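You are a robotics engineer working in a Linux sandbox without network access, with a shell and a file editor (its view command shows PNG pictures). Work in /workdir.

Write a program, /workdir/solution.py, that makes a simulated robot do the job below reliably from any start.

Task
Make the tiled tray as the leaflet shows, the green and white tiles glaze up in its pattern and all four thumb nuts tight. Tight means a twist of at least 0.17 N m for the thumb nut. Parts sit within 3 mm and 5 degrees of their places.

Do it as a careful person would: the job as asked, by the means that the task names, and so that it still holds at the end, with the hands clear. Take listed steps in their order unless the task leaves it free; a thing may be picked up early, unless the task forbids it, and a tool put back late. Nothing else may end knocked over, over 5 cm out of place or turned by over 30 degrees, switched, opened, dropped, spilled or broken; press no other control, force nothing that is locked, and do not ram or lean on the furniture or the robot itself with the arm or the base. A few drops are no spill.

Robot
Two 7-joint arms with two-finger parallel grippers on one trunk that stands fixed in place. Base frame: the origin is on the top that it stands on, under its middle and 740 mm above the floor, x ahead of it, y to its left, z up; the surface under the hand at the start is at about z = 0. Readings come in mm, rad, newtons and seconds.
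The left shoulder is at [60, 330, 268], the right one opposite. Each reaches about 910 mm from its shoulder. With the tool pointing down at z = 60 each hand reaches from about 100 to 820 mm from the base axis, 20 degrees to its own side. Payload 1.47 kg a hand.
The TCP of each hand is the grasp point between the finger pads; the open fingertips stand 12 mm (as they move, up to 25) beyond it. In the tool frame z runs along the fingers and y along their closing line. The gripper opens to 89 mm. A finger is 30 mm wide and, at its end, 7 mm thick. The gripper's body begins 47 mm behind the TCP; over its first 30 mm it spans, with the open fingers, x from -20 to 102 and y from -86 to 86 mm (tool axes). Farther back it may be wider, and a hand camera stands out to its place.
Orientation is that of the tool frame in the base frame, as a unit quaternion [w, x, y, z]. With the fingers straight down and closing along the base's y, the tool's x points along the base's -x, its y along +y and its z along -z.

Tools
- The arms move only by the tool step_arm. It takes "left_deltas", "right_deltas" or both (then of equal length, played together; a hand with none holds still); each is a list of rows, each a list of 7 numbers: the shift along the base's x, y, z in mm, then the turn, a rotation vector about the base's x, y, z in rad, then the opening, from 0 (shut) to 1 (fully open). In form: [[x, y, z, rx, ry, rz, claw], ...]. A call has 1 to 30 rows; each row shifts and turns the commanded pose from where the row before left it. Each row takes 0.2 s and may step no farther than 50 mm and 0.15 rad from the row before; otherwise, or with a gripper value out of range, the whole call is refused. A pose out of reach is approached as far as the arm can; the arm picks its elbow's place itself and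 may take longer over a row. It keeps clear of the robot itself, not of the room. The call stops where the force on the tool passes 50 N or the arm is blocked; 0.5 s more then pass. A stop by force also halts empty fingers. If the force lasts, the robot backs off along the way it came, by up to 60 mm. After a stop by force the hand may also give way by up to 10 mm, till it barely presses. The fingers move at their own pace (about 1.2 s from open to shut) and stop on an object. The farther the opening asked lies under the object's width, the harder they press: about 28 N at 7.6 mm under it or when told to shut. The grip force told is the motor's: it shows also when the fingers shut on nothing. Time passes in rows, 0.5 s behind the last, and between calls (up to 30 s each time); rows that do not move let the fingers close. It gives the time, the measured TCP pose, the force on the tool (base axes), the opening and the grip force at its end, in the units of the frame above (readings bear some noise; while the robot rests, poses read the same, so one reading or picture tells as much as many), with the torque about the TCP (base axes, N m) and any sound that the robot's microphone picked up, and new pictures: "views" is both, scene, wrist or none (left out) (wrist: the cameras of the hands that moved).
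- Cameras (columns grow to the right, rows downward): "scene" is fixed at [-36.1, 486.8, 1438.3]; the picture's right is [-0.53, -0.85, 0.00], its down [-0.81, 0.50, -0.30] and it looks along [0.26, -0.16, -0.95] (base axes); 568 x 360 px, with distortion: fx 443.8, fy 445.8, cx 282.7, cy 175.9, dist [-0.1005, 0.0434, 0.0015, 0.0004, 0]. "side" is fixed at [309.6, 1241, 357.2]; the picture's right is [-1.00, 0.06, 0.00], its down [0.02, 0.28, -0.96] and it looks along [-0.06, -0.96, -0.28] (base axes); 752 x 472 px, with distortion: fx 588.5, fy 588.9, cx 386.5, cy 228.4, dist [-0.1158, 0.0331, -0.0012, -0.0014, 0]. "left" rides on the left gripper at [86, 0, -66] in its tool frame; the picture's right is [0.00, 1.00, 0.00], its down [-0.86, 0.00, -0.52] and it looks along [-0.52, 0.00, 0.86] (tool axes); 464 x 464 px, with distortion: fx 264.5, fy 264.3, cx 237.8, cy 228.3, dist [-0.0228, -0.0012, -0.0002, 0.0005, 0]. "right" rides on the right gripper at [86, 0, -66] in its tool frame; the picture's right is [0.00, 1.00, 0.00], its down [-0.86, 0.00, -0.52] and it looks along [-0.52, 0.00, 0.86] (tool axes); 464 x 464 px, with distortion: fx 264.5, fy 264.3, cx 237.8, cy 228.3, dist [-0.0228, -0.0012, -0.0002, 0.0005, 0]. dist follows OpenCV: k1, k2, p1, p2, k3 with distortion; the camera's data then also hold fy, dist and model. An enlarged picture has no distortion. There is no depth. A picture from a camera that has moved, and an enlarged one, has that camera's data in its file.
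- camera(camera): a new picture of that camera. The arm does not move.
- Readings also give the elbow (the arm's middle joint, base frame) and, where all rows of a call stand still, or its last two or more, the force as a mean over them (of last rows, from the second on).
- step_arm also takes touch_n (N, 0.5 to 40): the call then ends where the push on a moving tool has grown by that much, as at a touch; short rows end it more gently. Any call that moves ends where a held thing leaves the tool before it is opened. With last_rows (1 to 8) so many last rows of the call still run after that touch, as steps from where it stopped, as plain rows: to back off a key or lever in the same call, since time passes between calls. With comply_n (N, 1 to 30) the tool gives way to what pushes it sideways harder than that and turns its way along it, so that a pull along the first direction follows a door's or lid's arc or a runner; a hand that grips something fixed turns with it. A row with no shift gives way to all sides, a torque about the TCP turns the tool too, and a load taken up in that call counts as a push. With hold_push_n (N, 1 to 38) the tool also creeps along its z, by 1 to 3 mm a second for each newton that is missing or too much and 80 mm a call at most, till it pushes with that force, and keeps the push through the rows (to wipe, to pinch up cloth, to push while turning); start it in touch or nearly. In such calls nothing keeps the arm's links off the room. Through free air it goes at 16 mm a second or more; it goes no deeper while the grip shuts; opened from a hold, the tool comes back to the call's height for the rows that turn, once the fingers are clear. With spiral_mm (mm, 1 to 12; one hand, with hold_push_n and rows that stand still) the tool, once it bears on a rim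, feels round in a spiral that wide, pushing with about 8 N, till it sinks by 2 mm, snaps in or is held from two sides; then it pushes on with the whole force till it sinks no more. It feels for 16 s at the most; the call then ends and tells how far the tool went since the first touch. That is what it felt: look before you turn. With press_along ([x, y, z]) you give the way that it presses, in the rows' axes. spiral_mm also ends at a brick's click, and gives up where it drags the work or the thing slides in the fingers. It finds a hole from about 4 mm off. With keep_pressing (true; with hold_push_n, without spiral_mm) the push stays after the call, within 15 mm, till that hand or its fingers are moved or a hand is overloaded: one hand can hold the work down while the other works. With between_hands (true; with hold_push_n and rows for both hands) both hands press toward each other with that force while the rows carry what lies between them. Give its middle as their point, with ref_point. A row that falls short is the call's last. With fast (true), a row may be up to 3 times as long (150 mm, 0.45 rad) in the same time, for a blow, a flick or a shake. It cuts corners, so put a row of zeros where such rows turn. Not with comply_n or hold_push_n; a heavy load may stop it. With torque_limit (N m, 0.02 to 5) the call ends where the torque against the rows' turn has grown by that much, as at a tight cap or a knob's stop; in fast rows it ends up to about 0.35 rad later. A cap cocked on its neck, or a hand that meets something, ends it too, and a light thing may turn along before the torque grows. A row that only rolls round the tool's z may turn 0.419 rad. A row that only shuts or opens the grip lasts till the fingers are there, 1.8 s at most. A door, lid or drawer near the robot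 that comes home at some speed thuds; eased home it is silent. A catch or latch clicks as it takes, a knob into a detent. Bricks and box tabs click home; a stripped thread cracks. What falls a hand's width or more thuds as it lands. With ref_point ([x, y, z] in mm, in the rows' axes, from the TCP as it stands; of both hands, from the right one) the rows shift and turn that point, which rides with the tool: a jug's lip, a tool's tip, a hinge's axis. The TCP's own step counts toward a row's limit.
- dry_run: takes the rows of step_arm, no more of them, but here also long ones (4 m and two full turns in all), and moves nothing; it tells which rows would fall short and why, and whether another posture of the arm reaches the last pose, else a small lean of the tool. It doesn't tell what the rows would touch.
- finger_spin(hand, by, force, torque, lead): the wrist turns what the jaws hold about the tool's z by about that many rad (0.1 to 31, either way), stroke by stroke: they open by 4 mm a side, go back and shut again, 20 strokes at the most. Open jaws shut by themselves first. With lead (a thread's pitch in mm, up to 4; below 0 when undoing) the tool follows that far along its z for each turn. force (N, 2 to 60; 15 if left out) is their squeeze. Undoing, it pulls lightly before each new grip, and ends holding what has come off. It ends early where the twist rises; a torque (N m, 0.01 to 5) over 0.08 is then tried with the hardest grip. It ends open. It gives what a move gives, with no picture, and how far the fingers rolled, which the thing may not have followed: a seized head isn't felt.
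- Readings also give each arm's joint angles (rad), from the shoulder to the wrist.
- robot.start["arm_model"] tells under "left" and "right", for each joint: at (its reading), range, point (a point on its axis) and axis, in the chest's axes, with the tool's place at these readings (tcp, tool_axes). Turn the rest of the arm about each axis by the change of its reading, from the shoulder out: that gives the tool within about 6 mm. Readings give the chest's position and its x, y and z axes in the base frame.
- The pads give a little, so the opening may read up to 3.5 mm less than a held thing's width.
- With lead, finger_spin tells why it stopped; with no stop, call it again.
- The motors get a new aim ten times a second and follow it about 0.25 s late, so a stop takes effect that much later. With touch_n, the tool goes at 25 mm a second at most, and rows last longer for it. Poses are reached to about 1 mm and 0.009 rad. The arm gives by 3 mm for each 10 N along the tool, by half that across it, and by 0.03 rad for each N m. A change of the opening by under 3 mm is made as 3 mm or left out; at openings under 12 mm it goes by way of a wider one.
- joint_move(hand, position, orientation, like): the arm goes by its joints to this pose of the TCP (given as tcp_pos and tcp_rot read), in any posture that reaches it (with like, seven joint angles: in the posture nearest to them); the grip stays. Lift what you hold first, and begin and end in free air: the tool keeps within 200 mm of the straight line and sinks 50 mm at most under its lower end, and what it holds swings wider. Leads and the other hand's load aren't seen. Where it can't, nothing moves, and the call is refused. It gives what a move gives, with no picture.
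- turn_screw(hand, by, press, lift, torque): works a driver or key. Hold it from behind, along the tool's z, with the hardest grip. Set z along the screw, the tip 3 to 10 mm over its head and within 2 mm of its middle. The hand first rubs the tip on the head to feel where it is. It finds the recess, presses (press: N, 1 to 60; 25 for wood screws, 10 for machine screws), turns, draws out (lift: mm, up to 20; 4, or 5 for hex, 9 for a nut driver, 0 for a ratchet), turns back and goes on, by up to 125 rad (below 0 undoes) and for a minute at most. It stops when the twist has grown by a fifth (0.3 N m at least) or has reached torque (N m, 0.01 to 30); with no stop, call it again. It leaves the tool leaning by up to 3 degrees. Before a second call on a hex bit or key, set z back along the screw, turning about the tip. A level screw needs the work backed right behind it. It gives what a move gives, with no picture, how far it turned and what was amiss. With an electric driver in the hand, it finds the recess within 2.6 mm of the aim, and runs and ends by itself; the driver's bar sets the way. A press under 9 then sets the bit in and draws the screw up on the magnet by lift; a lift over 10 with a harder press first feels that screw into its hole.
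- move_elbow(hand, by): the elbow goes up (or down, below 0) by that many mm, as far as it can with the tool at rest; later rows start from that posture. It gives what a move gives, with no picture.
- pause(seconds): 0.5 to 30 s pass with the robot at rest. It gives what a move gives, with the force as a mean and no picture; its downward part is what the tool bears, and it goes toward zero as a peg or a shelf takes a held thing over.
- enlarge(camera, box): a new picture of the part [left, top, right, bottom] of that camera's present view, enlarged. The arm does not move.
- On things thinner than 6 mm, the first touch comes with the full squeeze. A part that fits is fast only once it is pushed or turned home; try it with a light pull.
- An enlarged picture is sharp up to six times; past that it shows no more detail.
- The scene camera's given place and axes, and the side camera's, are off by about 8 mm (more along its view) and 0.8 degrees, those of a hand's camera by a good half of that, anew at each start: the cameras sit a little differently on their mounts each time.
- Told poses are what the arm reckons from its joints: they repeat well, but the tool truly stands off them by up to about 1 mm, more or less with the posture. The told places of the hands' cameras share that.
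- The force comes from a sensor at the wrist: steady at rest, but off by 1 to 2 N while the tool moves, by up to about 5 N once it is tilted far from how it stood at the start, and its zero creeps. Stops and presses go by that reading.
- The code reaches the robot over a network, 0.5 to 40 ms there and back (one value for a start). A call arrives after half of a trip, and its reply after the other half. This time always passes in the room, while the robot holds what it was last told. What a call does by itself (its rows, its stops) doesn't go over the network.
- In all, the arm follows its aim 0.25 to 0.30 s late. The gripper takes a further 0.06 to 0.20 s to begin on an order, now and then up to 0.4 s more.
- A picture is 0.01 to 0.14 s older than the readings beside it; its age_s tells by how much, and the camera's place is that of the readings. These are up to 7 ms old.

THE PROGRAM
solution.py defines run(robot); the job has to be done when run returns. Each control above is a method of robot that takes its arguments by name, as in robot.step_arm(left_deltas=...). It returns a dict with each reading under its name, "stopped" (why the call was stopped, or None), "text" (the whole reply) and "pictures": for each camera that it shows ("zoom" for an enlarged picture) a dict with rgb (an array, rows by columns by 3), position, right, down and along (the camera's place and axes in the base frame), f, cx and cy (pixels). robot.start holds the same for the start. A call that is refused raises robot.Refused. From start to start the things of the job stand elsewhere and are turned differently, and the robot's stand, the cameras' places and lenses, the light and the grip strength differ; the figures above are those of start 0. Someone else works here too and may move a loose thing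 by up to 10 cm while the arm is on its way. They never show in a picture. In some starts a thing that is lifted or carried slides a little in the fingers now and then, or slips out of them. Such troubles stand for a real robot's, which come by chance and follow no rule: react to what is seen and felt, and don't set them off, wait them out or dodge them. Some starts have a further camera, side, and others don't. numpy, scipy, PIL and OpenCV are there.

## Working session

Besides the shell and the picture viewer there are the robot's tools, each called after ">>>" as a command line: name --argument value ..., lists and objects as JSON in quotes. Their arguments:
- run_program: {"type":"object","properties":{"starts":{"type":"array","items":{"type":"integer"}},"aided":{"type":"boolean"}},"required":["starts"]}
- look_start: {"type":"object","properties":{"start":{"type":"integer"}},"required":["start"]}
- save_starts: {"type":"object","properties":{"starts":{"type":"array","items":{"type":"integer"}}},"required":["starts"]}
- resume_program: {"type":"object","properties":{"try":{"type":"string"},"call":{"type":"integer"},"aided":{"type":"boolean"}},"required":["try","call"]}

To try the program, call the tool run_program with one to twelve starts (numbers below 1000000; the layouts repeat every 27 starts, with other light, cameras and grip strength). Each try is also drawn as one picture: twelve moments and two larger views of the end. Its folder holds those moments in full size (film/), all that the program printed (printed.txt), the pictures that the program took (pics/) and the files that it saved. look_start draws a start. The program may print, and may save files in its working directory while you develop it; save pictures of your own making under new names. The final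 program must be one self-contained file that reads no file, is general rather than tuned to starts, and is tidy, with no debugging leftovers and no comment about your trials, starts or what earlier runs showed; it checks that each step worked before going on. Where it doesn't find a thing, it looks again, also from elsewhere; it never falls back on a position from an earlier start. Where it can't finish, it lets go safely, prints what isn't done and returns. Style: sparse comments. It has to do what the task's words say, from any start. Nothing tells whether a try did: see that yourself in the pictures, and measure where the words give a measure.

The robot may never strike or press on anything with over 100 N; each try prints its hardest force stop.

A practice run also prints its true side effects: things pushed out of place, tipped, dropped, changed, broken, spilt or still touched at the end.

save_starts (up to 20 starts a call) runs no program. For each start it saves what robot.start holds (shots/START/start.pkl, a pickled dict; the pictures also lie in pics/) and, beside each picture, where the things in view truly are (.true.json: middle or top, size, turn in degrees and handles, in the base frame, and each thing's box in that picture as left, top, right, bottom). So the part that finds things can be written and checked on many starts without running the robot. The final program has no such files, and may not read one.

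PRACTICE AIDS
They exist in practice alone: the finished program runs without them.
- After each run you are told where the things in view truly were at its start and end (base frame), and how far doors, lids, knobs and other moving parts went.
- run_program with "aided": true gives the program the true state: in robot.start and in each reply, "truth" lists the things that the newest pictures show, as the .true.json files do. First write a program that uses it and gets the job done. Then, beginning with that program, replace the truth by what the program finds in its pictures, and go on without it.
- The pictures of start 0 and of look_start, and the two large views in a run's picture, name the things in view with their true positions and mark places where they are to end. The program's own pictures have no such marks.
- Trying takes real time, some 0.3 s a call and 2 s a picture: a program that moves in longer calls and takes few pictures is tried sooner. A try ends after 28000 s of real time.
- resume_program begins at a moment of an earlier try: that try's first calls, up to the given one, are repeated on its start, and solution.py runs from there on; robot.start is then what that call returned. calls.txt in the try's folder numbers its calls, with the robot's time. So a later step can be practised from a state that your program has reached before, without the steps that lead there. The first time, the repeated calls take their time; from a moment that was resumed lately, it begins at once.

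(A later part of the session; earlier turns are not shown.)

View /workdir/runs/015_start9/film.png

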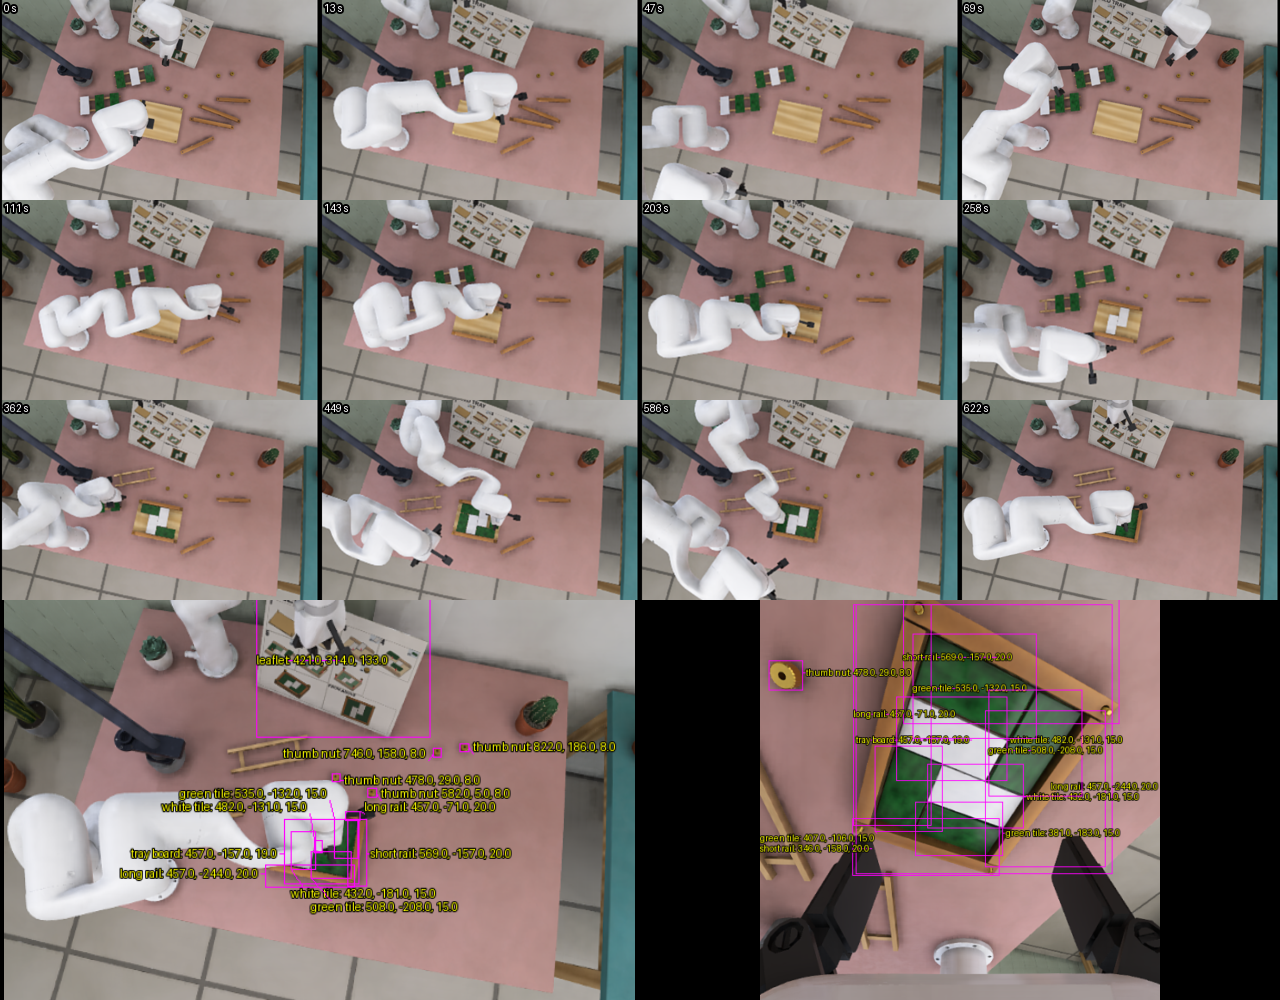

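```bash
cd /workdir && wc -l src/*.py && cat src/a_vision.py
```

```text
  455 src/a_vision.py
  176 src/b_arm.py
  181 src/c_bench.py
  186 src/d_rig.py
  456 src/e_job.py
 1454 total
"""Assembles the tiled tray: long rails, white tiles, green tiles, short rails, thumb nuts.

Lengths are in mm, angles in rad, poses are 4x4 matrices in the base frame.
A part's frame has x along its length and its origin in the middle of its underside.
"""
import itertools
import time
from collections import namedtuple
from functools import lru_cache

import cv2
import numpy as np
from numpy.linalg import inv, norm
from scipy import ndimage
from scipy.spatial.distance import cdist
from scipy.spatial.transform import Rotation

PI = np.pi
RING = np.array([[np.cos(a), np.sin(a), 0] for a in np.arange(48) * PI / 24])

# ---------------------------------------------------------------- the kit

BOARD_TOP, RAIL_TOP, STUD_TOP, REST_TOP = 10, 30, 37, 12
STUDS = [(u, v) for u in (-111, 111) for v in (-86, 86)]
NUT_RADIUS, NUT_HEIGHT, NUT_COLLAR, NUT_BORE = 10.8, 16, 4, 3.1
BOXES = {
    'board': [(-120, -95, 0, 120, 95, BOARD_TOP)]
             + [(u - 3, v - 3, 0, u + 3, v + 3, STUD_TOP) for u, v in STUDS],
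    'long rail': [(-120, -9, 0, 120, 9, 10), (-101.5, -9, 0, 101.5, 9, 20)],
    'short rail': [(-95, -9, 10, 95, 9, 20), (-76.5, -9, 0, 76.5, 9, 20)],
    'white tile': [(-50, -24.5, 0, 50, 24.5, 9)],
    'green tile': [(-50, -24.5, 0, 50, 24.5, 9)],
    'thumb nut': [(-11, -6, 0, 11, 6, NUT_HEIGHT), (-6, -11, 0, 6, 11, NUT_HEIGHT)],
}
KIT = {'long rail': 2, 'short rail': 2, 'white tile': 2, 'green tile': 4, 'thumb nut': 4}
OTHER, TABLE, PLY, WOOD, BRASS, GREEN, WHITE, UNSEEN = range(8)
MATERIAL = {'board': PLY, 'rest': PLY, 'long rail': WOOD, 'short rail': WOOD,
            'white tile': WHITE, 'green tile': GREEN, 'thumb nut': BRASS}
ROUNDING = {PLY: 0.6, WOOD: 0.6, WHITE: 1.2, GREEN: 1.2, BRASS: 1.5}


# ---------------------------------------------------------------- geometry

def pose(x=0.0, y=0.0, z=0.0, yaw=0.0):
    c, s = np.cos(yaw), np.sin(yaw)
    return np.array([[c, -s, 0, x], [s, c, 0, y], [0, 0, 1, z], [0, 0, 0, 1.0]])


def twist(six):
    T = np.eye(4)
    T[:3, :3] = cv2.Rodrigues(np.array(six[3:6], float))[0]
    T[:3, 3] = six[:3]
    return T


def apply(T, points):
    return np.asarray(points, float) @ T[:3, :3].T + T[:3, 3]


def yaw_of(T):
    return np.arctan2(-T[0, 1], T[1, 1])


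def wrap(angle, period=2 * PI):
    return (angle + period / 2) % period - period / 2


def unit(vectors):
    return vectors / np.maximum(norm(vectors, axis=-1, keepdims=True), 1e-9)


def difference(a, b):
    """Shift and rotation vector, in base axes, that lead from pose a to pose b."""
    turn = Rotation.from_matrix(b[:3, :3] @ a[:3, :3].T).as_rotvec()
    return np.r_[b[:3, 3] - a[:3, 3], turn]


def advanced(T, six):
    out = twist(six)
    out[:3, :3] = out[:3, :3] @ T[:3, :3]
    out[:3, 3] += T[:3, 3]
    return out


def box_points(boxes, step):
    """Points that fill the boxes, their corners included."""
    grids = [np.meshgrid(*[np.linspace(b[i], b[i + 3], int((b[i + 3] - b[i]) / step) + 2) for i in range(3)])
             for b in boxes]
    return np.vstack([np.stack(grid, -1).reshape(-1, 3) for grid in grids])


def tip_reach(opening):
    """How far the fingertips stand beyond the TCP; the fingers swing on links."""
    return np.sqrt(55 ** 2 - (opening / 2 - 8.9) ** 2) - 29.6


def finger_boxes(opening):
    y, z = opening / 2, tip_reach(opening)
    one = [(-15, y, z - 8, 15, y + 7, z), (-16, y, z - 42, 16, y + 13, z - 8),
           (-19, y + 2, z - 60, 19, y + 27, z - 38), (-19, min(y + 2, 14), -72, 19, y + 42, z - 54)]
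    return one + [(a, -e, c, d, -b, f) for a, b, c, d, e, f in one]


class Part:
    def __init__(self, kind, T):
        self.kind, self.T = kind, T
        self.material, self.is_tile = MATERIAL[kind], 'tile' in kind
        self.boxes = np.array(BOXES[kind], float)
        self.body = self.boxes[:1] if kind == 'board' else self.boxes
        self.size = self.body[:, 3:].max(0) - self.body[:, :3].min(0)

    @property
    def centre(self):
        return apply(self.T, [0, 0, self.size[2] / 2])

    @property
    def top(self):
        return apply(self.T, box_points(self.boxes, 1000))[:, 2].max()

    def points(self, step):
        return apply(self.T, box_points(self.body, step))

    def distance(self, points):
        """Signed distance of points from the part."""
        p = apply(inv(self.T), points)[..., None, :]
        d = np.maximum(self.boxes[:, :3] - p, p - self.boxes[:, 3:])
        return (norm(np.maximum(d, 0), axis=-1) + np.minimum(d.max(-1), 0)).min(-1)

    def hit(self, eye, points):
        """Where the rays from the eye enter the part: 1 at the points, inf for a miss."""
        back = inv(self.T)
        origin = apply(back, eye)
        ray = (apply(back, points) - origin)[:, None] + 1e-9
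        a, b = (self.boxes[:, :3] - origin) / ray, (self.boxes[:, 3:] - origin) / ray
        near, far = np.minimum(a, b).max(-1), np.maximum(a, b).min(-1)
        return np.where(near < far, near, np.inf).min(-1)

    def outline(self, eye):
        """Points of the silhouette (of a tile, of its glaze) in the part's frame, with tangents and normals."""
        eye, r = apply(inv(self.T), eye), ROUNDING[self.material]
        rows = []
        if self.material == BRASS:
            for z, side in ((NUT_COLLAR + r, -1), (NUT_HEIGHT - r, 1)):
                p = RING * (NUT_RADIUS - r) + [0, 0, z]
                on = (((eye - p) * RING).sum(1) > 0) != (side * (eye[2] - z) > 0)
                rows.append(np.c_[p, np.cross([0, 0, 1], RING), RING + [0, 0, side]][on])
        else:
            for box, (a, b, c) in itertools.product(self.body, ((0, 1, 2), (1, 0, 2), (2, 0, 1))):
                ends, n = {-1: box[:3] + r, 1: box[3:] - r}, int(5 + (box[a + 3] - box[a]) / 5)
                for sb, sc in itertools.product((-1, 1), repeat=2):
                    faces_b, faces_c = sb * (eye[b] - ends[sb][b]) > 0, sc * (eye[c] - ends[sc][c]) > 0
                    if (faces_c and c == 2) if self.is_tile else faces_b != faces_c:
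                        edge = np.zeros((n, 9))
                        edge[:, a] = np.linspace(ends[-1][a] + 1.5, ends[1][a] - 1.5, n)
                        edge[:, [b, c, 3 + a, 6 + b, 6 + c]] = ends[sb][b], ends[sc][c], 1, sb, sc * (not faces_c)
                        rows.append(edge[1::3] if a == 2 else edge)
        p, tangent, away = np.split(np.vstack(rows), 3, axis=1)
        out = unit(np.cross(tangent, p - eye))
        out *= np.sign((out * away).sum(1, keepdims=True))
        return p + r * out, tangent, out


def size_of(kind):
    return Part(kind, pose()).size


def bore_outline():
    return RING[::2] * NUT_BORE + [0, 0, NUT_HEIGHT], np.cross([0, 0, 1], RING[::2]), -RING[::2]


# ---------------------------------------------------------------- pictures

def chroma(rgb):
    """Log ratios red to green and green to blue, and log brightness."""
    log = np.log(rgb + 8)
    return np.stack([log[..., 0] - log[..., 1], log[..., 1] - log[..., 2], log[..., 1]], -1)


def table_colour(colours, last):
    a, b, light = np.moveaxis(colours, -1, 0)
    if last is None:
        pink = (a > 0.08) & (a < 0.45) & (abs(b) < 0.2) & (a - b > 0.05)
    else:
        pink = np.hypot(a - last[0], b - last[1]) < 0.08
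    pink &= light > 4.2
    if pink.mean() > 0.08:
        return np.median(colours[pink], 0)
    return np.array([0.23, 0.03, 5.0]) if last is None else last


def materials(colours):
    """The material of each pixel, from its colour relative to the table's."""
    a, b, light = np.moveaxis(colours, -1, 0)
    return np.select(
        [(a < -0.33) & (b > 0.02),
         (b > 0.57) | ((b > 0.46) & (a < -0.02)),
         (b > 0.13) & (a < 0.3) & (a > 0.22 * b - 0.07),
         (b > 0.13) & (a < 0.3),
         (a < -0.125) & (light > -0.25),
         (abs(a) < 0.125) & (b > -0.13) & (light > -1.1)],
        [GREEN, BRASS, WOOD, PLY, WHITE, TABLE], OTHER).astype(np.uint8)


def camera_pose(picture):
    u, _, v = np.linalg.svd(np.array([picture[k] for k in ('right', 'down', 'along')], float).T)
    T = pose(*picture['position'])
    T[:3, :3] = u @ v
    return T


class View:
    def __init__(self, picture, error=np.eye(4), table=None):
        self.told = camera_pose(picture)
        self.T = self.told @ error
        self.focal = np.array([picture['f'], picture.get('fy', picture['f'])])
        self.middle = np.array([picture['cx'], picture['cy']]) - 0.5
        self.lens = picture.get('dist', np.zeros(5))
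        self.rgb = cv2.GaussianBlur(np.asarray(picture['rgb'], np.float32), (0, 0), 0.6)
        colours = chroma(self.rgb)
        self.table = table_colour(colours, table)
        self.labels = materials(colours - self.table)
        self.labels[[0, 1, -2, -1]] = self.labels[:, [0, 1, -2, -1]] = UNSEEN
        self.tool, self.load = None, None

    @property
    def eye(self):
        return self.T[:3, 3]

    def hide_fingers(self, opening, margin):
        for box in finger_boxes(opening):
            corners = box_points([box + np.repeat([-margin, margin], 3)], 1000)
            hull = cv2.convexHull(self.project(apply(self.tool, corners)).round().astype(np.int32))
            cv2.fillConvexPoly(self.labels, hull, UNSEEN)

    def project(self, points):
        q = (np.asarray(points) - self.eye) @ self.T[:3, :3]
        depth = np.maximum(q[..., 2], 1.0)
        x, y = q[..., 0] / depth, q[..., 1] / depth
        r2 = np.minimum(x * x + y * y, 2.5)
        k1, k2, p1, p2, k3 = self.lens
        gain = 1 + r2 * (k1 + r2 * (k2 + r2 * k3)) + 2 * (p1 * y.clip(-2, 2) + p2 * x.clip(-2, 2))
        return np.stack([x * gain + p2 * r2, y * gain + p1 * r2], -1) * self.focal + self.middle

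    def label(self, pixels, image=None):
        at = np.rint(np.clip(pixels, 0, np.array(self.labels.shape[::-1]) - 1)).astype(int)
        return (self.labels if image is None else image)[at[..., 1], at[..., 0]]

    def label_at(self, points):
        return self.label(self.project(points))


def likeness(labels, material):
    """1 where the labels show that material, less for those that it is mistaken for."""
    table = np.zeros(UNSEEN + 1)
    table[material] = 1
    for other, value in {BRASS: {WOOD: 0.7, PLY: 0.5}, WOOD: {BRASS: 0.8, PLY: 0.4},
                         PLY: {WOOD: 0.6, BRASS: 0.6, WHITE: 0.5}, GREEN: {WHITE: 0.3}}.get(material, {}).items():
        table[other] = value
    return table[labels]


# ---------------------------------------------------------------- fitting shapes to edges

Edges = namedtuple('Edges', 'view points pixels normals found weights tangents share')
Fit = namedtuple('Fit', 'support share spread')


def find_edges(view, part, others, reach):
    """Looks across the part's visible silhouette, reach mm to either side, for its edge."""
    local, tangent, out = part.outline(view.eye)
    rim = len(local)
    if part.material == BRASS and reach < 4 and norm(part.centre - view.eye) < 230:
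        local, tangent, out = (np.vstack(pair) for pair in zip((local, tangent, out), bore_outline()))
    points, beside = apply(part.T, local), apply(part.T, local + 0.9 * out)
    pixels = view.project(points)
    along = unit(view.project(apply(part.T, local + 0.2 * tangent)) - pixels)
    normals = np.c_[-along[:, 1], along[:, 0]]
    scale = ((view.project(beside) - pixels) * normals).sum(1) / 0.9
    normals *= np.sign(scale)[:, None]
    visible = (view.label(pixels + 3 * normals) != UNSEEN) & (view.label(pixels - 3 * normals) != UNSEEN)
    outermost = np.isinf(part.hit(view.eye, beside)) | (part.material == BRASS)
    real = outermost | part.is_tile
    for other in others:
        if other is not part:
            visible &= other.hit(view.eye, 2 * points - beside) > 0.997
            if other.material == part.material:
                visible &= (other.hit(view.eye, beside) > 1.25) & (other.distance(points) > 4.5)
    keep = visible & real
    points, pixels, along, normals = points[keep], pixels[keep], along[keep], normals[keep]
    share = keep.sum() / max(real.sum(), 1)
    if not keep.any():
        return Edges(view, points, pixels, normals, keep[keep], scale[keep], tangent[keep], share)

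    bore = np.flatnonzero(keep) >= rim
    span = np.clip(reach * abs(scale[keep]), 2.5, 60)[:, None]
    offsets = np.arange(-int(2 * span.max()) - 10, int(2 * span.max()) + 11) / 2
    line = pixels[:, None] + offsets[:, None] * normals[:, None]
    profile = sum(cv2.remap(view.rgb, (line + k * along[:, None]).astype(np.float32), None, cv2.INTER_LINEAR,
                            borderMode=cv2.BORDER_REPLICATE) for k in (-1, 0, 1)) / 3
    labels = view.label(line)
    like = likeness(labels, part.material)
    like[bore] = profile[bore, :, 1] > 0.55 * profile[bore, :, 1].max(1, keepdims=True)
    like = ndimage.uniform_filter1d(like, 7, axis=1)
    inner, outer = like[:, 5:-15], like[:, 15:-5]
    colours = chroma(profile) * [1.5, 1.5, 0.8]
    if part.material == GREEN:  # as dark as the joints between tiles, so only its hue tells it from them
        profile = colours = profile @ [[-0.0125], [0.025], [-0.0125]]
    step = norm(colours[:, 7:-13] - colours[:, 13:-7], axis=2)
    offsets = offsets[10:-10]
    score = step / (step + 0.3) * (0.15 + inner) * (1.15 - outer) * (1 - 0.4 * (offsets / span) ** 2)
    hidden = ndimage.maximum_filter1d(labels, 9, axis=1)[:, 10:-10] == UNSEEN
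    score[(abs(offsets) > span) | hidden] = 0
    best, rows = score.argmax(1), np.arange(len(points))

    window = profile[rows[:, None], best[:, None] + np.arange(5, 16)]
    slope = np.einsum('ijk,ik->ij', np.diff(window, axis=1), window[:, -1] - window[:, 0]).clip(0) ** 2
    fine = slope @ (np.arange(10) / 2 - 2.25) / np.maximum(slope.sum(1), 1e-6)
    found = (score[rows, best] > 0.07) & (step[rows, best] > 0.1)
    weights = np.where(points[:, 2] > part.centre[2], 1.0, 0.4) * np.where(outermost[keep], 1.0, 0.25)
    return Edges(view, points, pixels + (offsets[best] + fine)[:, None] * normals, normals,
                 found, weights, tangent[keep], share)


def misfit(edges, motion=np.eye(4)):
    return np.concatenate([((e.view.project(apply(motion, e.points)) - e.pixels) * e.normals).sum(1)
                           for e in edges])


def solve(residual, x, sigma, edges, reach):
    """Robust Gauss-Newton with a prior around zero; gives x and its covariance."""
    trust = np.concatenate([e.found * e.weights for e in edges])
    prior = np.diag(1 / sigma ** 2)
    for scale in np.geomspace(max(2 * reach, 1), max(reach / 4, 0.6), 4):
        r = residual(x)
        jacobian = np.stack([(residual(x + d) - r) / 1e-5 for d in np.eye(len(x)) * 1e-5], 1)
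        step = np.zeros(len(x))
        for _ in range(4):
            weighted = jacobian.T * trust / (1 + ((r + jacobian @ step) / (2 * scale)) ** 2) ** 2
            covariance = inv(weighted @ jacobian + prior)
            step = -covariance @ (weighted @ r + prior @ x)
        x = x + step
    return x, covariance


def reaches(first):
    return [r for r in (24, 12, 6, 3) if r <= first] + [1.2, 1.2]


def fit(views, parts, others, sigma, reach):
    """Moves the parts as one body onto their edges; sigma is its freedom in the first part's axes."""
    frame = parts[0].T @ pose(z=parts[0].size[2] / 2)
    back, before = inv(frame), [p.T for p in parts]
    x, sigma = np.zeros(6), np.array(sigma, float)
    for r in reaches(reach):
        undo = frame @ inv(twist(x)) @ back
        edges = [find_edges(v, p, [*parts, *others, *([v.load] if v.load else [])], r)
                 for v in views for p in parts]
        x, covariance = solve(lambda y: misfit(edges, frame @ twist(y) @ back @ undo), x, sigma, edges, r)
        for p, T in zip(parts, before):
            p.T = frame @ twist(x) @ back @ T
    slack = np.concatenate([np.maximum(1.3, 0.6 * e.view.focal[0] / norm(e.points - e.view.eye, axis=1))
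                            for e in edges])
    good = np.concatenate([e.found for e in edges]) & (abs(misfit(edges, frame @ twist(x) @ back @ undo)) < slack)
    tangents = abs(np.vstack([e.tangents for e in edges]))
    groups = [tangents[:, 0] > 0.7, tangents[:, 1] > 0.7] if len(parts) == 1 else [tangents[:, 2] < 0.7]
    weights = np.concatenate([e.weights for e in edges])
    support = min([np.average(good[g], weights=weights[g]) for g in groups if g.sum() > 3], default=0.0)
    return Fit(support, np.mean([e.share for e in edges]), np.sqrt(covariance.diagonal()[:2].max()))


def fit_mount(views, board):
    """Finds how a hand camera truly sits on its mount, from several views of the board."""
    start, x = board.T, np.zeros(9)
    sigma = np.array([8, 8, 8, 0.012, 0.012, 0.012, 30, 30, 0.2])

    def place(y):
        for v in views:
            v.T = v.told @ twist(y)
        return start @ pose(y[6], y[7], 0, y[8])

    for r in [24] + reaches(24):
        undo = inv(board.T)
        edges = [find_edges(v, board, [], r) for v in views]
        x, _ = solve(lambda y: misfit(edges, place(y) @ undo), x, sigma, edges, r)
        board.T = place(x)
    support = min(np.sum(e.found & (abs(misfit([e], board.T @ undo)) < 1.0)) / max(len(e.found), 30) for e in edges)
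    return twist(x), support


def colour_match(view, part, others):
    """How well the part's inside has its colour, and how much of its surroundings is table."""
    grid = box_points([np.r_[-0.36 * part.size[:2], 0, 0.36 * part.size[:2], 0]], 6)
    points = apply(part.T, grid + [0, 0, part.size[2] * 0.7])
    labels = view.label_at(points)
    seen = labels != UNSEEN
    for other in others:
        if other is not part:
            seen &= other.hit(view.eye, points) > 0.98
    local, _, out = part.outline(view.eye)
    around = view.label_at(apply(part.T, local + 7 * out))
    inside = likeness(labels[seen], part.material).sum() / max(seen.sum(), 1)
    return inside, np.sum(around == TABLE) / max(np.sum(around != UNSEEN), 1)


def flat(z_play=0.5):
    return [15, 15, z_play, 0.002, 0.002, 0.2]


def blobs(view, labels, heights, step=2.0):
    """Rectangles (pose, length, width) round the places that show those labels at all the heights."""
    radius = min(1.5 * view.eye[2], 520)
    axis = np.arange(-radius, radius, step)
    x, y = np.meshgrid(axis + view.eye[0], axis + view.eye[1])
    mask = np.all([np.isin(view.label_at(np.dstack([x, y, 0 * x + z])), labels) for z in heights], 0)
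    mask = cv2.morphologyEx(ndimage.binary_fill_holes(mask).astype(np.uint8), cv2.MORPH_OPEN, np.ones((3, 3)))
    for contour in cv2.findContours(mask, cv2.RETR_EXTERNAL, cv2.CHAIN_APPROX_NONE)[0]:
        (cx, cy), (a, b), angle = cv2.minAreaRect(contour)
        yaw = np.radians(angle if a > b else angle + 90)
        yield pose(x[0, 0] + cx * step, y[0, 0] + cy * step, 0, yaw), (max(a, b) + 1) * step, (min(a, b) + 1) * step


def candidates(view):
    for T, length, width in blobs(view, (WOOD, BRASS), (5, 10, 15)):
        if 150 < length < 275 and 10 < width < 38:
            yield [Part(kind, T) for kind in ('long rail', 'short rail')]
    for T, length, width in blobs(view, (WOOD, BRASS, PLY), (9,)):
        if length < 48 and 16 < width < 32:
            yield [Part('thumb nut', T)]
    for kind in ('white tile', 'green tile'):
        for T, length, width in blobs(view, (MATERIAL[kind],), (REST_TOP + 4, REST_TOP + 8)):
            if 80 < length < 122 and 36 < width < 68:
                yield [Part(kind, T @ pose(z=REST_TOP))]


def lying_freedom(part):
    return flat(6 if part.is_tile else 0.5)


def discover(view, known):
    """Parts that lie flat in the picture and aren't among the known ones."""
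    new = []
    for options in candidates(view):
        if any(p.distance(options[0].centre) < 6 for p in known + new):
            continue
        rated = []
        for part in options:
            result = fit([view], [part], known, lying_freedom(part), 6)
            inside, on_table = colour_match(view, part, known)
            ends = view.label_at(apply(part.T, [[side * (part.size[0] / 2 + 4), 0, 9] for side in (-1, 1)]))
            whole = result.share > 0.7 and result.spread < 3 and UNSEEN not in ends
            if whole and result.support > 0.7 and inside > 0.72 and on_table > 0.4:
                rated.append((result.support + inside, part))
        if rated:
            new.append(max(rated, key=lambda item: item[0])[1])
    return new
```

```bash
cd /workdir && cat src/b_arm.py src/c_bench.py
```

```text
# ---------------------------------------------------------------- one arm

UPPER_ARM, FOREARM, WRIST_OFFSET, HAND_LENGTH, FULL_GAP = 297.7, 351.2, 76, 247, 88.8
DOWN = np.diag([-1.0, 1, -1, 1])


class Mishap(Exception):
    """Something went wrong that another attempt may put right."""


def tool_pose(x, y, z, yaw):
    """Fingers straight down, with the camera on the side opposite to yaw."""
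    return pose(x, y, z, yaw) @ DOWN


def raised(T, height):
    return pose(z=height) @ T


def tilt_of(T):
    return np.arccos(min(abs(T[2, 2]), 1))


@lru_cache(maxsize=None)
def hand_points(gap):
    """Points of the fingers, the gripper's body and the camera, in tool axes."""
    fingers = finger_boxes(gap)
    return np.vstack([box_points(fingers[::4], 8), box_points(fingers, 20),
                      box_points([(68, -18, -88, 102, 18, -47), (-38, -55, -130, 38, 55, -85)], 50)])


def outfit(gap, kind=None, grasp=None):
    """Points of the hand and of what it holds, in tool axes."""
    hand = hand_points(round(gap))
    return np.vstack([hand, Part(kind, grasp).points(25)]) if kind else hand


class Arm:
    def __init__(self, robot, name):
        self.robot, self.name, self.reply = robot, name, robot.start
        model = robot.start['arm_model'][name]
        self.shoulder = np.add(model['point'][0], robot.start['chest position'])
        self.sense = np.sign(model['axis'][0][2])
        self.gap = FULL_GAP
        self.mount = inv(self.T) @ camera_pose(robot.start['pictures'][name])
        self.error, self.calibrated, self.table = np.eye(4), False, None
        self.load, self.grasp = None, None

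    def reading(self, key):
        return np.array(self.reply[f'{self.name}_{key}'], float)

    @property
    def T(self):
        T = pose(*self.reading('tcp_pos'))
        T[:3, :3] = Rotation.from_quat(np.roll(self.reading('tcp_rot'), -1)).as_matrix()
        return T

    def outfit(self):
        return outfit(float(self.reading('opening')), self.load and self.load.kind, self.grasp)

    def polar(self, T):
        """Radius and bearing from the shoulder, height, roll of the wrist, and lean about the tool's x and y."""
        x, y = T[:2, 3] - self.shoulder[:2]
        bearing = np.arctan2(y, x)
        return np.array([np.hypot(x, y), bearing, T[2, 3], wrap(yaw_of(T) - bearing - PI),
                         -np.arcsin(T[2, 1]), np.arctan2(T[2, 0], -T[2, 2])])

    def from_polar(self, radius, bearing, z, roll, lean_x=0.0, lean_y=0.0):
        x, y = self.shoulder[:2] + radius * np.array([np.cos(bearing), np.sin(bearing)])
        return tool_pose(x, y, z, bearing + roll + PI) @ twist([0, 0, 0, lean_x, 0, 0]) @ twist([0, 0, 0, 0, lean_y, 0])

    def present_polar(self):
        polar, joint = self.polar(self.T), -self.sense * self.reading('joint angles')[6]
        polar[3] = joint + wrap(polar[3] - joint)
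        return polar

    def joints(self, T):
        """Shoulder, elbow and wrist for that pose of the tool, with the elbow up."""
        flange = T[:3, 3] - HAND_LENGTH * T[:3, 2]
        outward = unit((flange - self.shoulder) * [1, 1, 0])
        wrist = flange - WRIST_OFFSET * unit(outward - outward @ T[:3, 2] * T[:3, 2])
        span = max(norm(wrist - self.shoulder), 1)
        rise = (np.arcsin((wrist[2] - self.shoulder[2]) / span)
                + np.arccos(np.clip((UPPER_ARM ** 2 + span ** 2 - FOREARM ** 2) / (2 * UPPER_ARM * span), -1, 1)))
        elbow = self.shoulder + UPPER_ARM * (np.cos(rise) * outward + [0, 0, np.sin(rise)])
        return self.shoulder, elbow, wrist

    def skeleton(self, T):
        joints = [*self.joints(T), *apply(T, [[0, 0, -HAND_LENGTH], [0, 0, -40], [60, 0, -70]])]
        return np.vstack([np.linspace(a, b, 5) for a, b in zip(joints, joints[1:])])

    def follow(self, poses, gaps=None, **options):
        """Runs a row for each pose; False if the touch or twist that was asked for ended the move."""
        gaps = gaps or [self.gap] * len(poses)
        rows = [[*difference(a, b).tolist(), min(float(gap) / FULL_GAP, 1.0)]
                for a, b, gap in zip([self.T, *poses], poses, gaps)]
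        for first in range(0, len(rows), 30):
            last = min(first + 30, len(rows)) - 1
            self.reply = self.robot.step_arm(**{f'{self.name}_deltas': rows[first:last + 1]}, **options)
            stop, self.gap = self.reply['stopped'] or '', gaps[last]
            if 'left the tool' in stop:
                raise Mishap('the part slipped out of the fingers')
            if stop and options:
                return False
            if stop or norm(difference(poses[last], self.T) * [1, 1, 1, 100, 100, 100]) > 12:
                raise Mishap(f'the {self.name} hand did not get to its aim')
        return True

    def line(self, target, step=25.0, turn=0.14, **options):
        six = difference(self.T, target)
        count = int(max(norm(six[:3]) / step, norm(six[3:]) / turn)) + 1
        return self.follow([advanced(self.T, six * (i + 1) / count) for i in range(count)], **options)

    def shift(self, x=0.0, y=0.0, z=0.0):
        self.line(pose(x, y, z) @ self.T, 10)

    def hover(self, target, height):
        """Comes down to that height over the target in stages, each of which corrects the last one's error."""
        for above in (7, 3, 0):
            self.line(raised(target, height + above), 10)

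    def touch(self, target, beyond, step, force=2.5):
        """Goes along the fingers to the target and beyond till it touches; gives how far it stayed short."""
        short = -(inv(target) @ self.T)[2, 3]
        for _ in range(3):
            self.line(self.T @ pose(z=short + beyond), step, touch_n=force)
            before, short = short, -(inv(target) @ self.T)[2, 3]
            if short < 2 or short > before - 0.7:
                break
        return short

    def circle(self, radius):
        """Rubs the load round on what it bears on, pressing lightly."""
        centre = self.T
        radii = radius * np.r_[0, 0.5, np.ones(17), 0.5, 0]
        self.follow([pose(r * np.cos(i * PI / 8), r * np.sin(i * PI / 8), -1.3) @ centre for i, r in enumerate(radii)]
                    + [centre])

    def roll_to(self, target):
        angle = wrap(yaw_of(self.T) - yaw_of(target))
        self.follow([self.T @ pose(yaw=a) for a in np.linspace(0, angle, int(abs(angle) / 0.415) + 2)[1:]] + [target])

    def grip(self, gap):
        if gap != self.gap:
            self.follow([self.T], [gap])
        return self.reading('opening')

    def holds(self):
        return self.load is not None and self.reading('opening') > self.gap + 3 and self.reading('grasp_force') > 4

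    def unwind(self):
        """Brings the elbow back over the line from the shoulder to the hand."""
        like, (_, bearing, _, roll, _, _) = self.reading('joint angles'), self.polar(self.T)
        like[::2] = self.sense * bearing, 0, 0, -self.sense * roll
        self.reply = self.robot.joint_move(hand=self.name, position=self.reading('tcp_pos').tolist(),
                                           orientation=self.reading('tcp_rot').tolist(), like=like.tolist())

    def spin(self, angle, torque):
        """Turns a nut on by one stroke; True once it takes that torque."""
        self.reply = self.robot.finger_spin(hand=self.name, by=angle, lead=1.0, torque=torque)
        self.gap = float(self.reading('opening'))
        return 'torque asked for' in (self.reply['stopped'] or '')

    def view_of(self, picture):
        view = View(picture, self.error, self.table)
        self.table, view.tool, view.load = view.table, view.told @ inv(self.mount), self.load
        view.hide_fingers(self.reading('opening'), 1.5 if self.calibrated else 8)
        if self.load:
            self.load.T = view.tool @ self.grasp
        return view

    def look(self):
        time.sleep(0.3)  # the arm lags its aim, and a picture is a little old
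        return self.view_of(self.robot.camera(camera=self.name)['pictures'][self.name])


# ---------------------------------------------------------------- what is known of the table

VOXEL, CELL, HEADROOM = 20, 10, 265
CORNER = np.array([-400, -1100, 30])


class Bench:
    """The parts, the table's top as last seen, and the space that the cameras have seen to be empty."""

    def __init__(self):
        self.voxels = np.mgrid[-400:1201:VOXEL, -1100:1101:VOXEL, 30:311:VOXEL].transpose(1, 2, 3, 0)
        self.cells = np.mgrid[-400:1201:CELL, -1100:1101:CELL, 8:9].transpose(1, 2, 3, 0)[:, :, 0]
        self.empty = np.zeros(self.voxels.shape[:3], bool)
        self.depth = np.zeros(self.voxels.shape[:3])
        self.seen = np.full(self.cells.shape[:2], UNSEEN, np.uint8)
        self.top = np.zeros(self.cells.shape[:2], bool)
        self.unsearched = np.ones(self.cells.shape[:2])
        self.board, self.placed, self.loose = None, {}, []

    @property
    def tray(self):
        return [self.board, *self.placed.values()] if self.board else []

    @property
    def parts(self):
        return self.tray + self.loose

    def known(self, kind):
        return [p for p in self.parts if p.kind == kind]

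    def lying(self, kind):
        return [p for p in self.loose if p.kind == kind]

    def chart(self, view, margin=8):
        """Enters what the view shows; space is empty where the table or a known part shows behind it."""
        clear = cv2.morphologyEx((view.labels == TABLE).astype(np.uint8), cv2.MORPH_OPEN, np.ones((5, 5)))
        labels, slant = view.label_at(self.cells), norm((self.cells - view.eye)[..., :2], axis=-1) / view.eye[2]
        hidden = (wider_than(labels == WHITE, 80) | wider_than(labels != TABLE, 150)) & ~np.isin(labels, (TABLE, PLY))
        np.copyto(self.seen, labels, where=(labels != UNSEEN) & ~hidden & (slant < np.where(self.seen == UNSEEN, 2.2, 1.2)))
        regions, _ = ndimage.label(ndimage.binary_opening(self.seen == TABLE, np.ones((4, 4))))
        large = (np.bincount(regions.ravel()) > 80)[regions] & (regions > 0)
        if large.any():
            hull = cv2.convexHull(np.argwhere(large | self.top)[:, ::-1].astype(np.int32))
            self.top = cv2.fillConvexPoly(np.zeros_like(self.seen), hull, 1) > 0

        for part in self.parts:
            corners = apply(part.T, box_points(part.boxes + np.array([-1, -1, 0, 1, 1, 0]) * margin, 1000))
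            cv2.fillConvexPoly(clear, cv2.convexHull(view.project(corners).round().astype(np.int32)), 1)
        clear = cv2.morphologyEx(clear, cv2.MORPH_CLOSE, np.ones((11, 11))) * (view.labels != UNSEEN)
        self.empty |= view.label(view.project(self.voxels), clear) > 0
        empty = (self.empty | (self.voxels[..., 2] > HEADROOM)) & self.top[::2, ::2, None]
        self.depth = VOXEL * np.where(empty, 0.5 - ndimage.distance_transform_edt(empty),
                                      ndimage.distance_transform_edt(~empty) - 0.5)

    def hazard(self, points):
        """How deep the points go into space that isn't known to be empty; below zero if they stay out."""
        return ndimage.map_coordinates(self.depth, ((points - CORNER) / VOXEL).T, order=1, mode='nearest').max()

    def room(self, keep_off):
        """For each cell, how far the table is bare round it."""
        bare = (self.seen == TABLE) & self.top
        for part in [*self.parts, *keep_off]:
            bare[bare] = part.distance(self.cells[bare]) > (35 if part.kind == 'board' else 5)
        return CELL * ndimage.distance_transform_edt(bare)

    @staticmethod
    def read(chart, points):
        return ndimage.map_coordinates(chart, ((points - CORNER)[:, :2] / CELL).T, order=1)

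    def settle(self, part):
        """Sets a level part down on the table, on a rest or on the part that it lies on."""
        footprint = part.points(12) * [1, 1, 0]
        below = [p for p in self.parts if p is not part and p.distance(footprint + [0, 0, p.centre[2]]).min() < 0]
        levels = [0] + ([p.T[2, 3] + p.size[2] for p in below] or [REST_TOP * part.is_tile])
        level = min(levels, key=lambda z: abs(z - part.T[2, 3]))
        if abs(level - part.T[2, 3]) < 4 and tilt_of(part.T) < 0.03:
            part.T = pose(*part.T[:2, 3], level, yaw_of(part.T))

    def refresh(self, view):
        """Brings the loose parts up to date; gives those that the view has shown clearly."""
        sure, far = [], []
        for part in list(self.loose):
            if view.label_at(part.centre) == UNSEEN or norm(part.centre[:2] - view.eye[:2]) > 1.1 * view.eye[2]:
                far.append(part)
                continue
            others = [p for p in self.parts if p is not part]
            trial = Part(part.kind, part.T)
            result = fit([view], [trial], others, lying_freedom(part), 6)
            if result.support > 0.7 and result.spread < 2 and colour_match(view, trial, others)[0] > 0.7:
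                part.T = trial.T
                sure.append(part)
            elif result.share > 0.5 and colour_match(view, part, others)[0] < 0.35:
                self.loose.remove(part)
        for part in discover(view, self.tray + sure + far):
            self.loose = [p for p in self.loose if p in sure or p.distance(part.points(10)).min() > 0] + [part]
            sure.append(part)
        return sure

    def confirm(self, view, part):
        """Whether the view shows a part of the tray about where it should be; a tile's place is taken from it."""
        others = [p for p in self.parts if p is not part]
        for reach in (3, 12) if part.is_tile else (3,):
            trial = Part(part.kind, part.T)
            result = fit([view], [trial], others, flat(0.3), reach)
            if result.support > 0.6 and colour_match(view, trial, others)[0] > 0.6:
                if not part.is_tile:
                    return True
                if result.spread < 1:
                    part.T = pose(*trial.T[:2, 3], BOARD_TOP, yaw_of(trial.T))
                    return True
        return False

    def forget(self, part):
        """Gives the part up for lost, and marks its surroundings as the place to look for it."""
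        self.loose = [p for p in self.loose if p is not part]
        self.placed = {step: p for step, p in self.placed.items() if p is not part}
        distance = norm((self.cells - part.centre)[..., :2], axis=-1)
        self.seen[distance < 60], self.unsearched[distance < 300] = part.material, 1

    def track(self, view, freedom=(2, 2, 1, 0.002, 0.002, 0.01), reach=3, least=0.65):
        """Measures the board with its rails anew; False if their edges aren't about where they were."""
        frame = [p for p in self.tray if p.material in (PLY, WOOD)]
        trial = [Part(p.kind, p.T) for p in frame]
        result = fit([view], trial, [p for p in self.parts if p not in frame], freedom, reach)
        if result.support < least or result.spread > 3:
            return False
        self.move_tray(pose(*trial[0].T[:2, 3], 0, yaw_of(trial[0].T)))
        return True

    def find_tray(self, view, near):
        """Matches the tray's rectangle of colour round that point, then fits it to its edges."""
        grid = np.mgrid[-330:331:5, -330:331:5, BOARD_TOP:BOARD_TOP + 1].transpose(1, 2, 3, 0)[:, :, 0]
        labels = view.label_at(grid + [*near[:2], 0])
        image = np.isin(labels, [WOOD] + [p.material for p in self.tray]).astype(np.float32) - (labels == TABLE)
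        matches = []
        for yaw in yaw_of(self.board.T) + np.arange(-15, 15) * PI / 30:
            distance = Part('board', pose(yaw=yaw)).distance(grid[33:-33, 33:-33])
            template = (2 * (distance < 1) - (distance < 20)).astype(np.float32)
            _, score, _, (column, row) = cv2.minMaxLoc(cv2.matchTemplate(image, template, cv2.TM_CCORR))
            matches.append((-score, pose(*grid[row + 33, column + 33, :2] + near[:2], 0, yaw)))
        before = self.board.T
        self.move_tray(cheapest(matches)[1])
        if self.track(view, (20, 20, 10, 0.02, 0.02, 0.2), 12, 0.6):
            return True
        self.move_tray(before)
        return False

    def move_tray(self, T):
        motion = T @ inv(self.board.T)
        for part in self.tray:
            part.T = motion @ part.T

    def lead(self, kinds):
        """The most promising place to look for parts of those kinds, and how often it has been searched."""
        open_cells = self.top.copy()
        for part in self.parts if 'board' not in kinds else []:
            open_cells[open_cells] = part.distance(self.cells[open_cells]) > 20
        promise = [ndimage.gaussian_filter((8 * likeness(self.seen, MATERIAL[kind]) ** 2 + 0.3 * (self.seen != TABLE))
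                                           * open_cells, np.sqrt(size_of(kind)[1]) / 3) for kind in kinds]
        best = (np.max(promise, 0) * self.unsearched).argmax()
        point, searched = self.cells.reshape(-1, 3)[best], round(-np.log(self.unsearched.flat[best]))
        self.unsearched[norm(self.cells - point, axis=-1) < 100] /= np.e
        return point, searched


def wider_than(mask, width):
    """The regions of a mask of cells that are at least that wide."""
    core = ndimage.distance_transform_edt(mask) > width / 2 / CELL
    return core.any() & (ndimage.distance_transform_edt(~core) < width / 2 / CELL + 2)


def cheapest(options):
    return min(options, key=lambda option: option[0])


def clearance(points, parts):
    middle = points.mean(0)
    radius = norm(points - middle, axis=1).max() + 60
    return min([p.distance(points).min() for p in parts if norm(p.centre - middle) < radius + norm(p.size) / 2] + [60])
```

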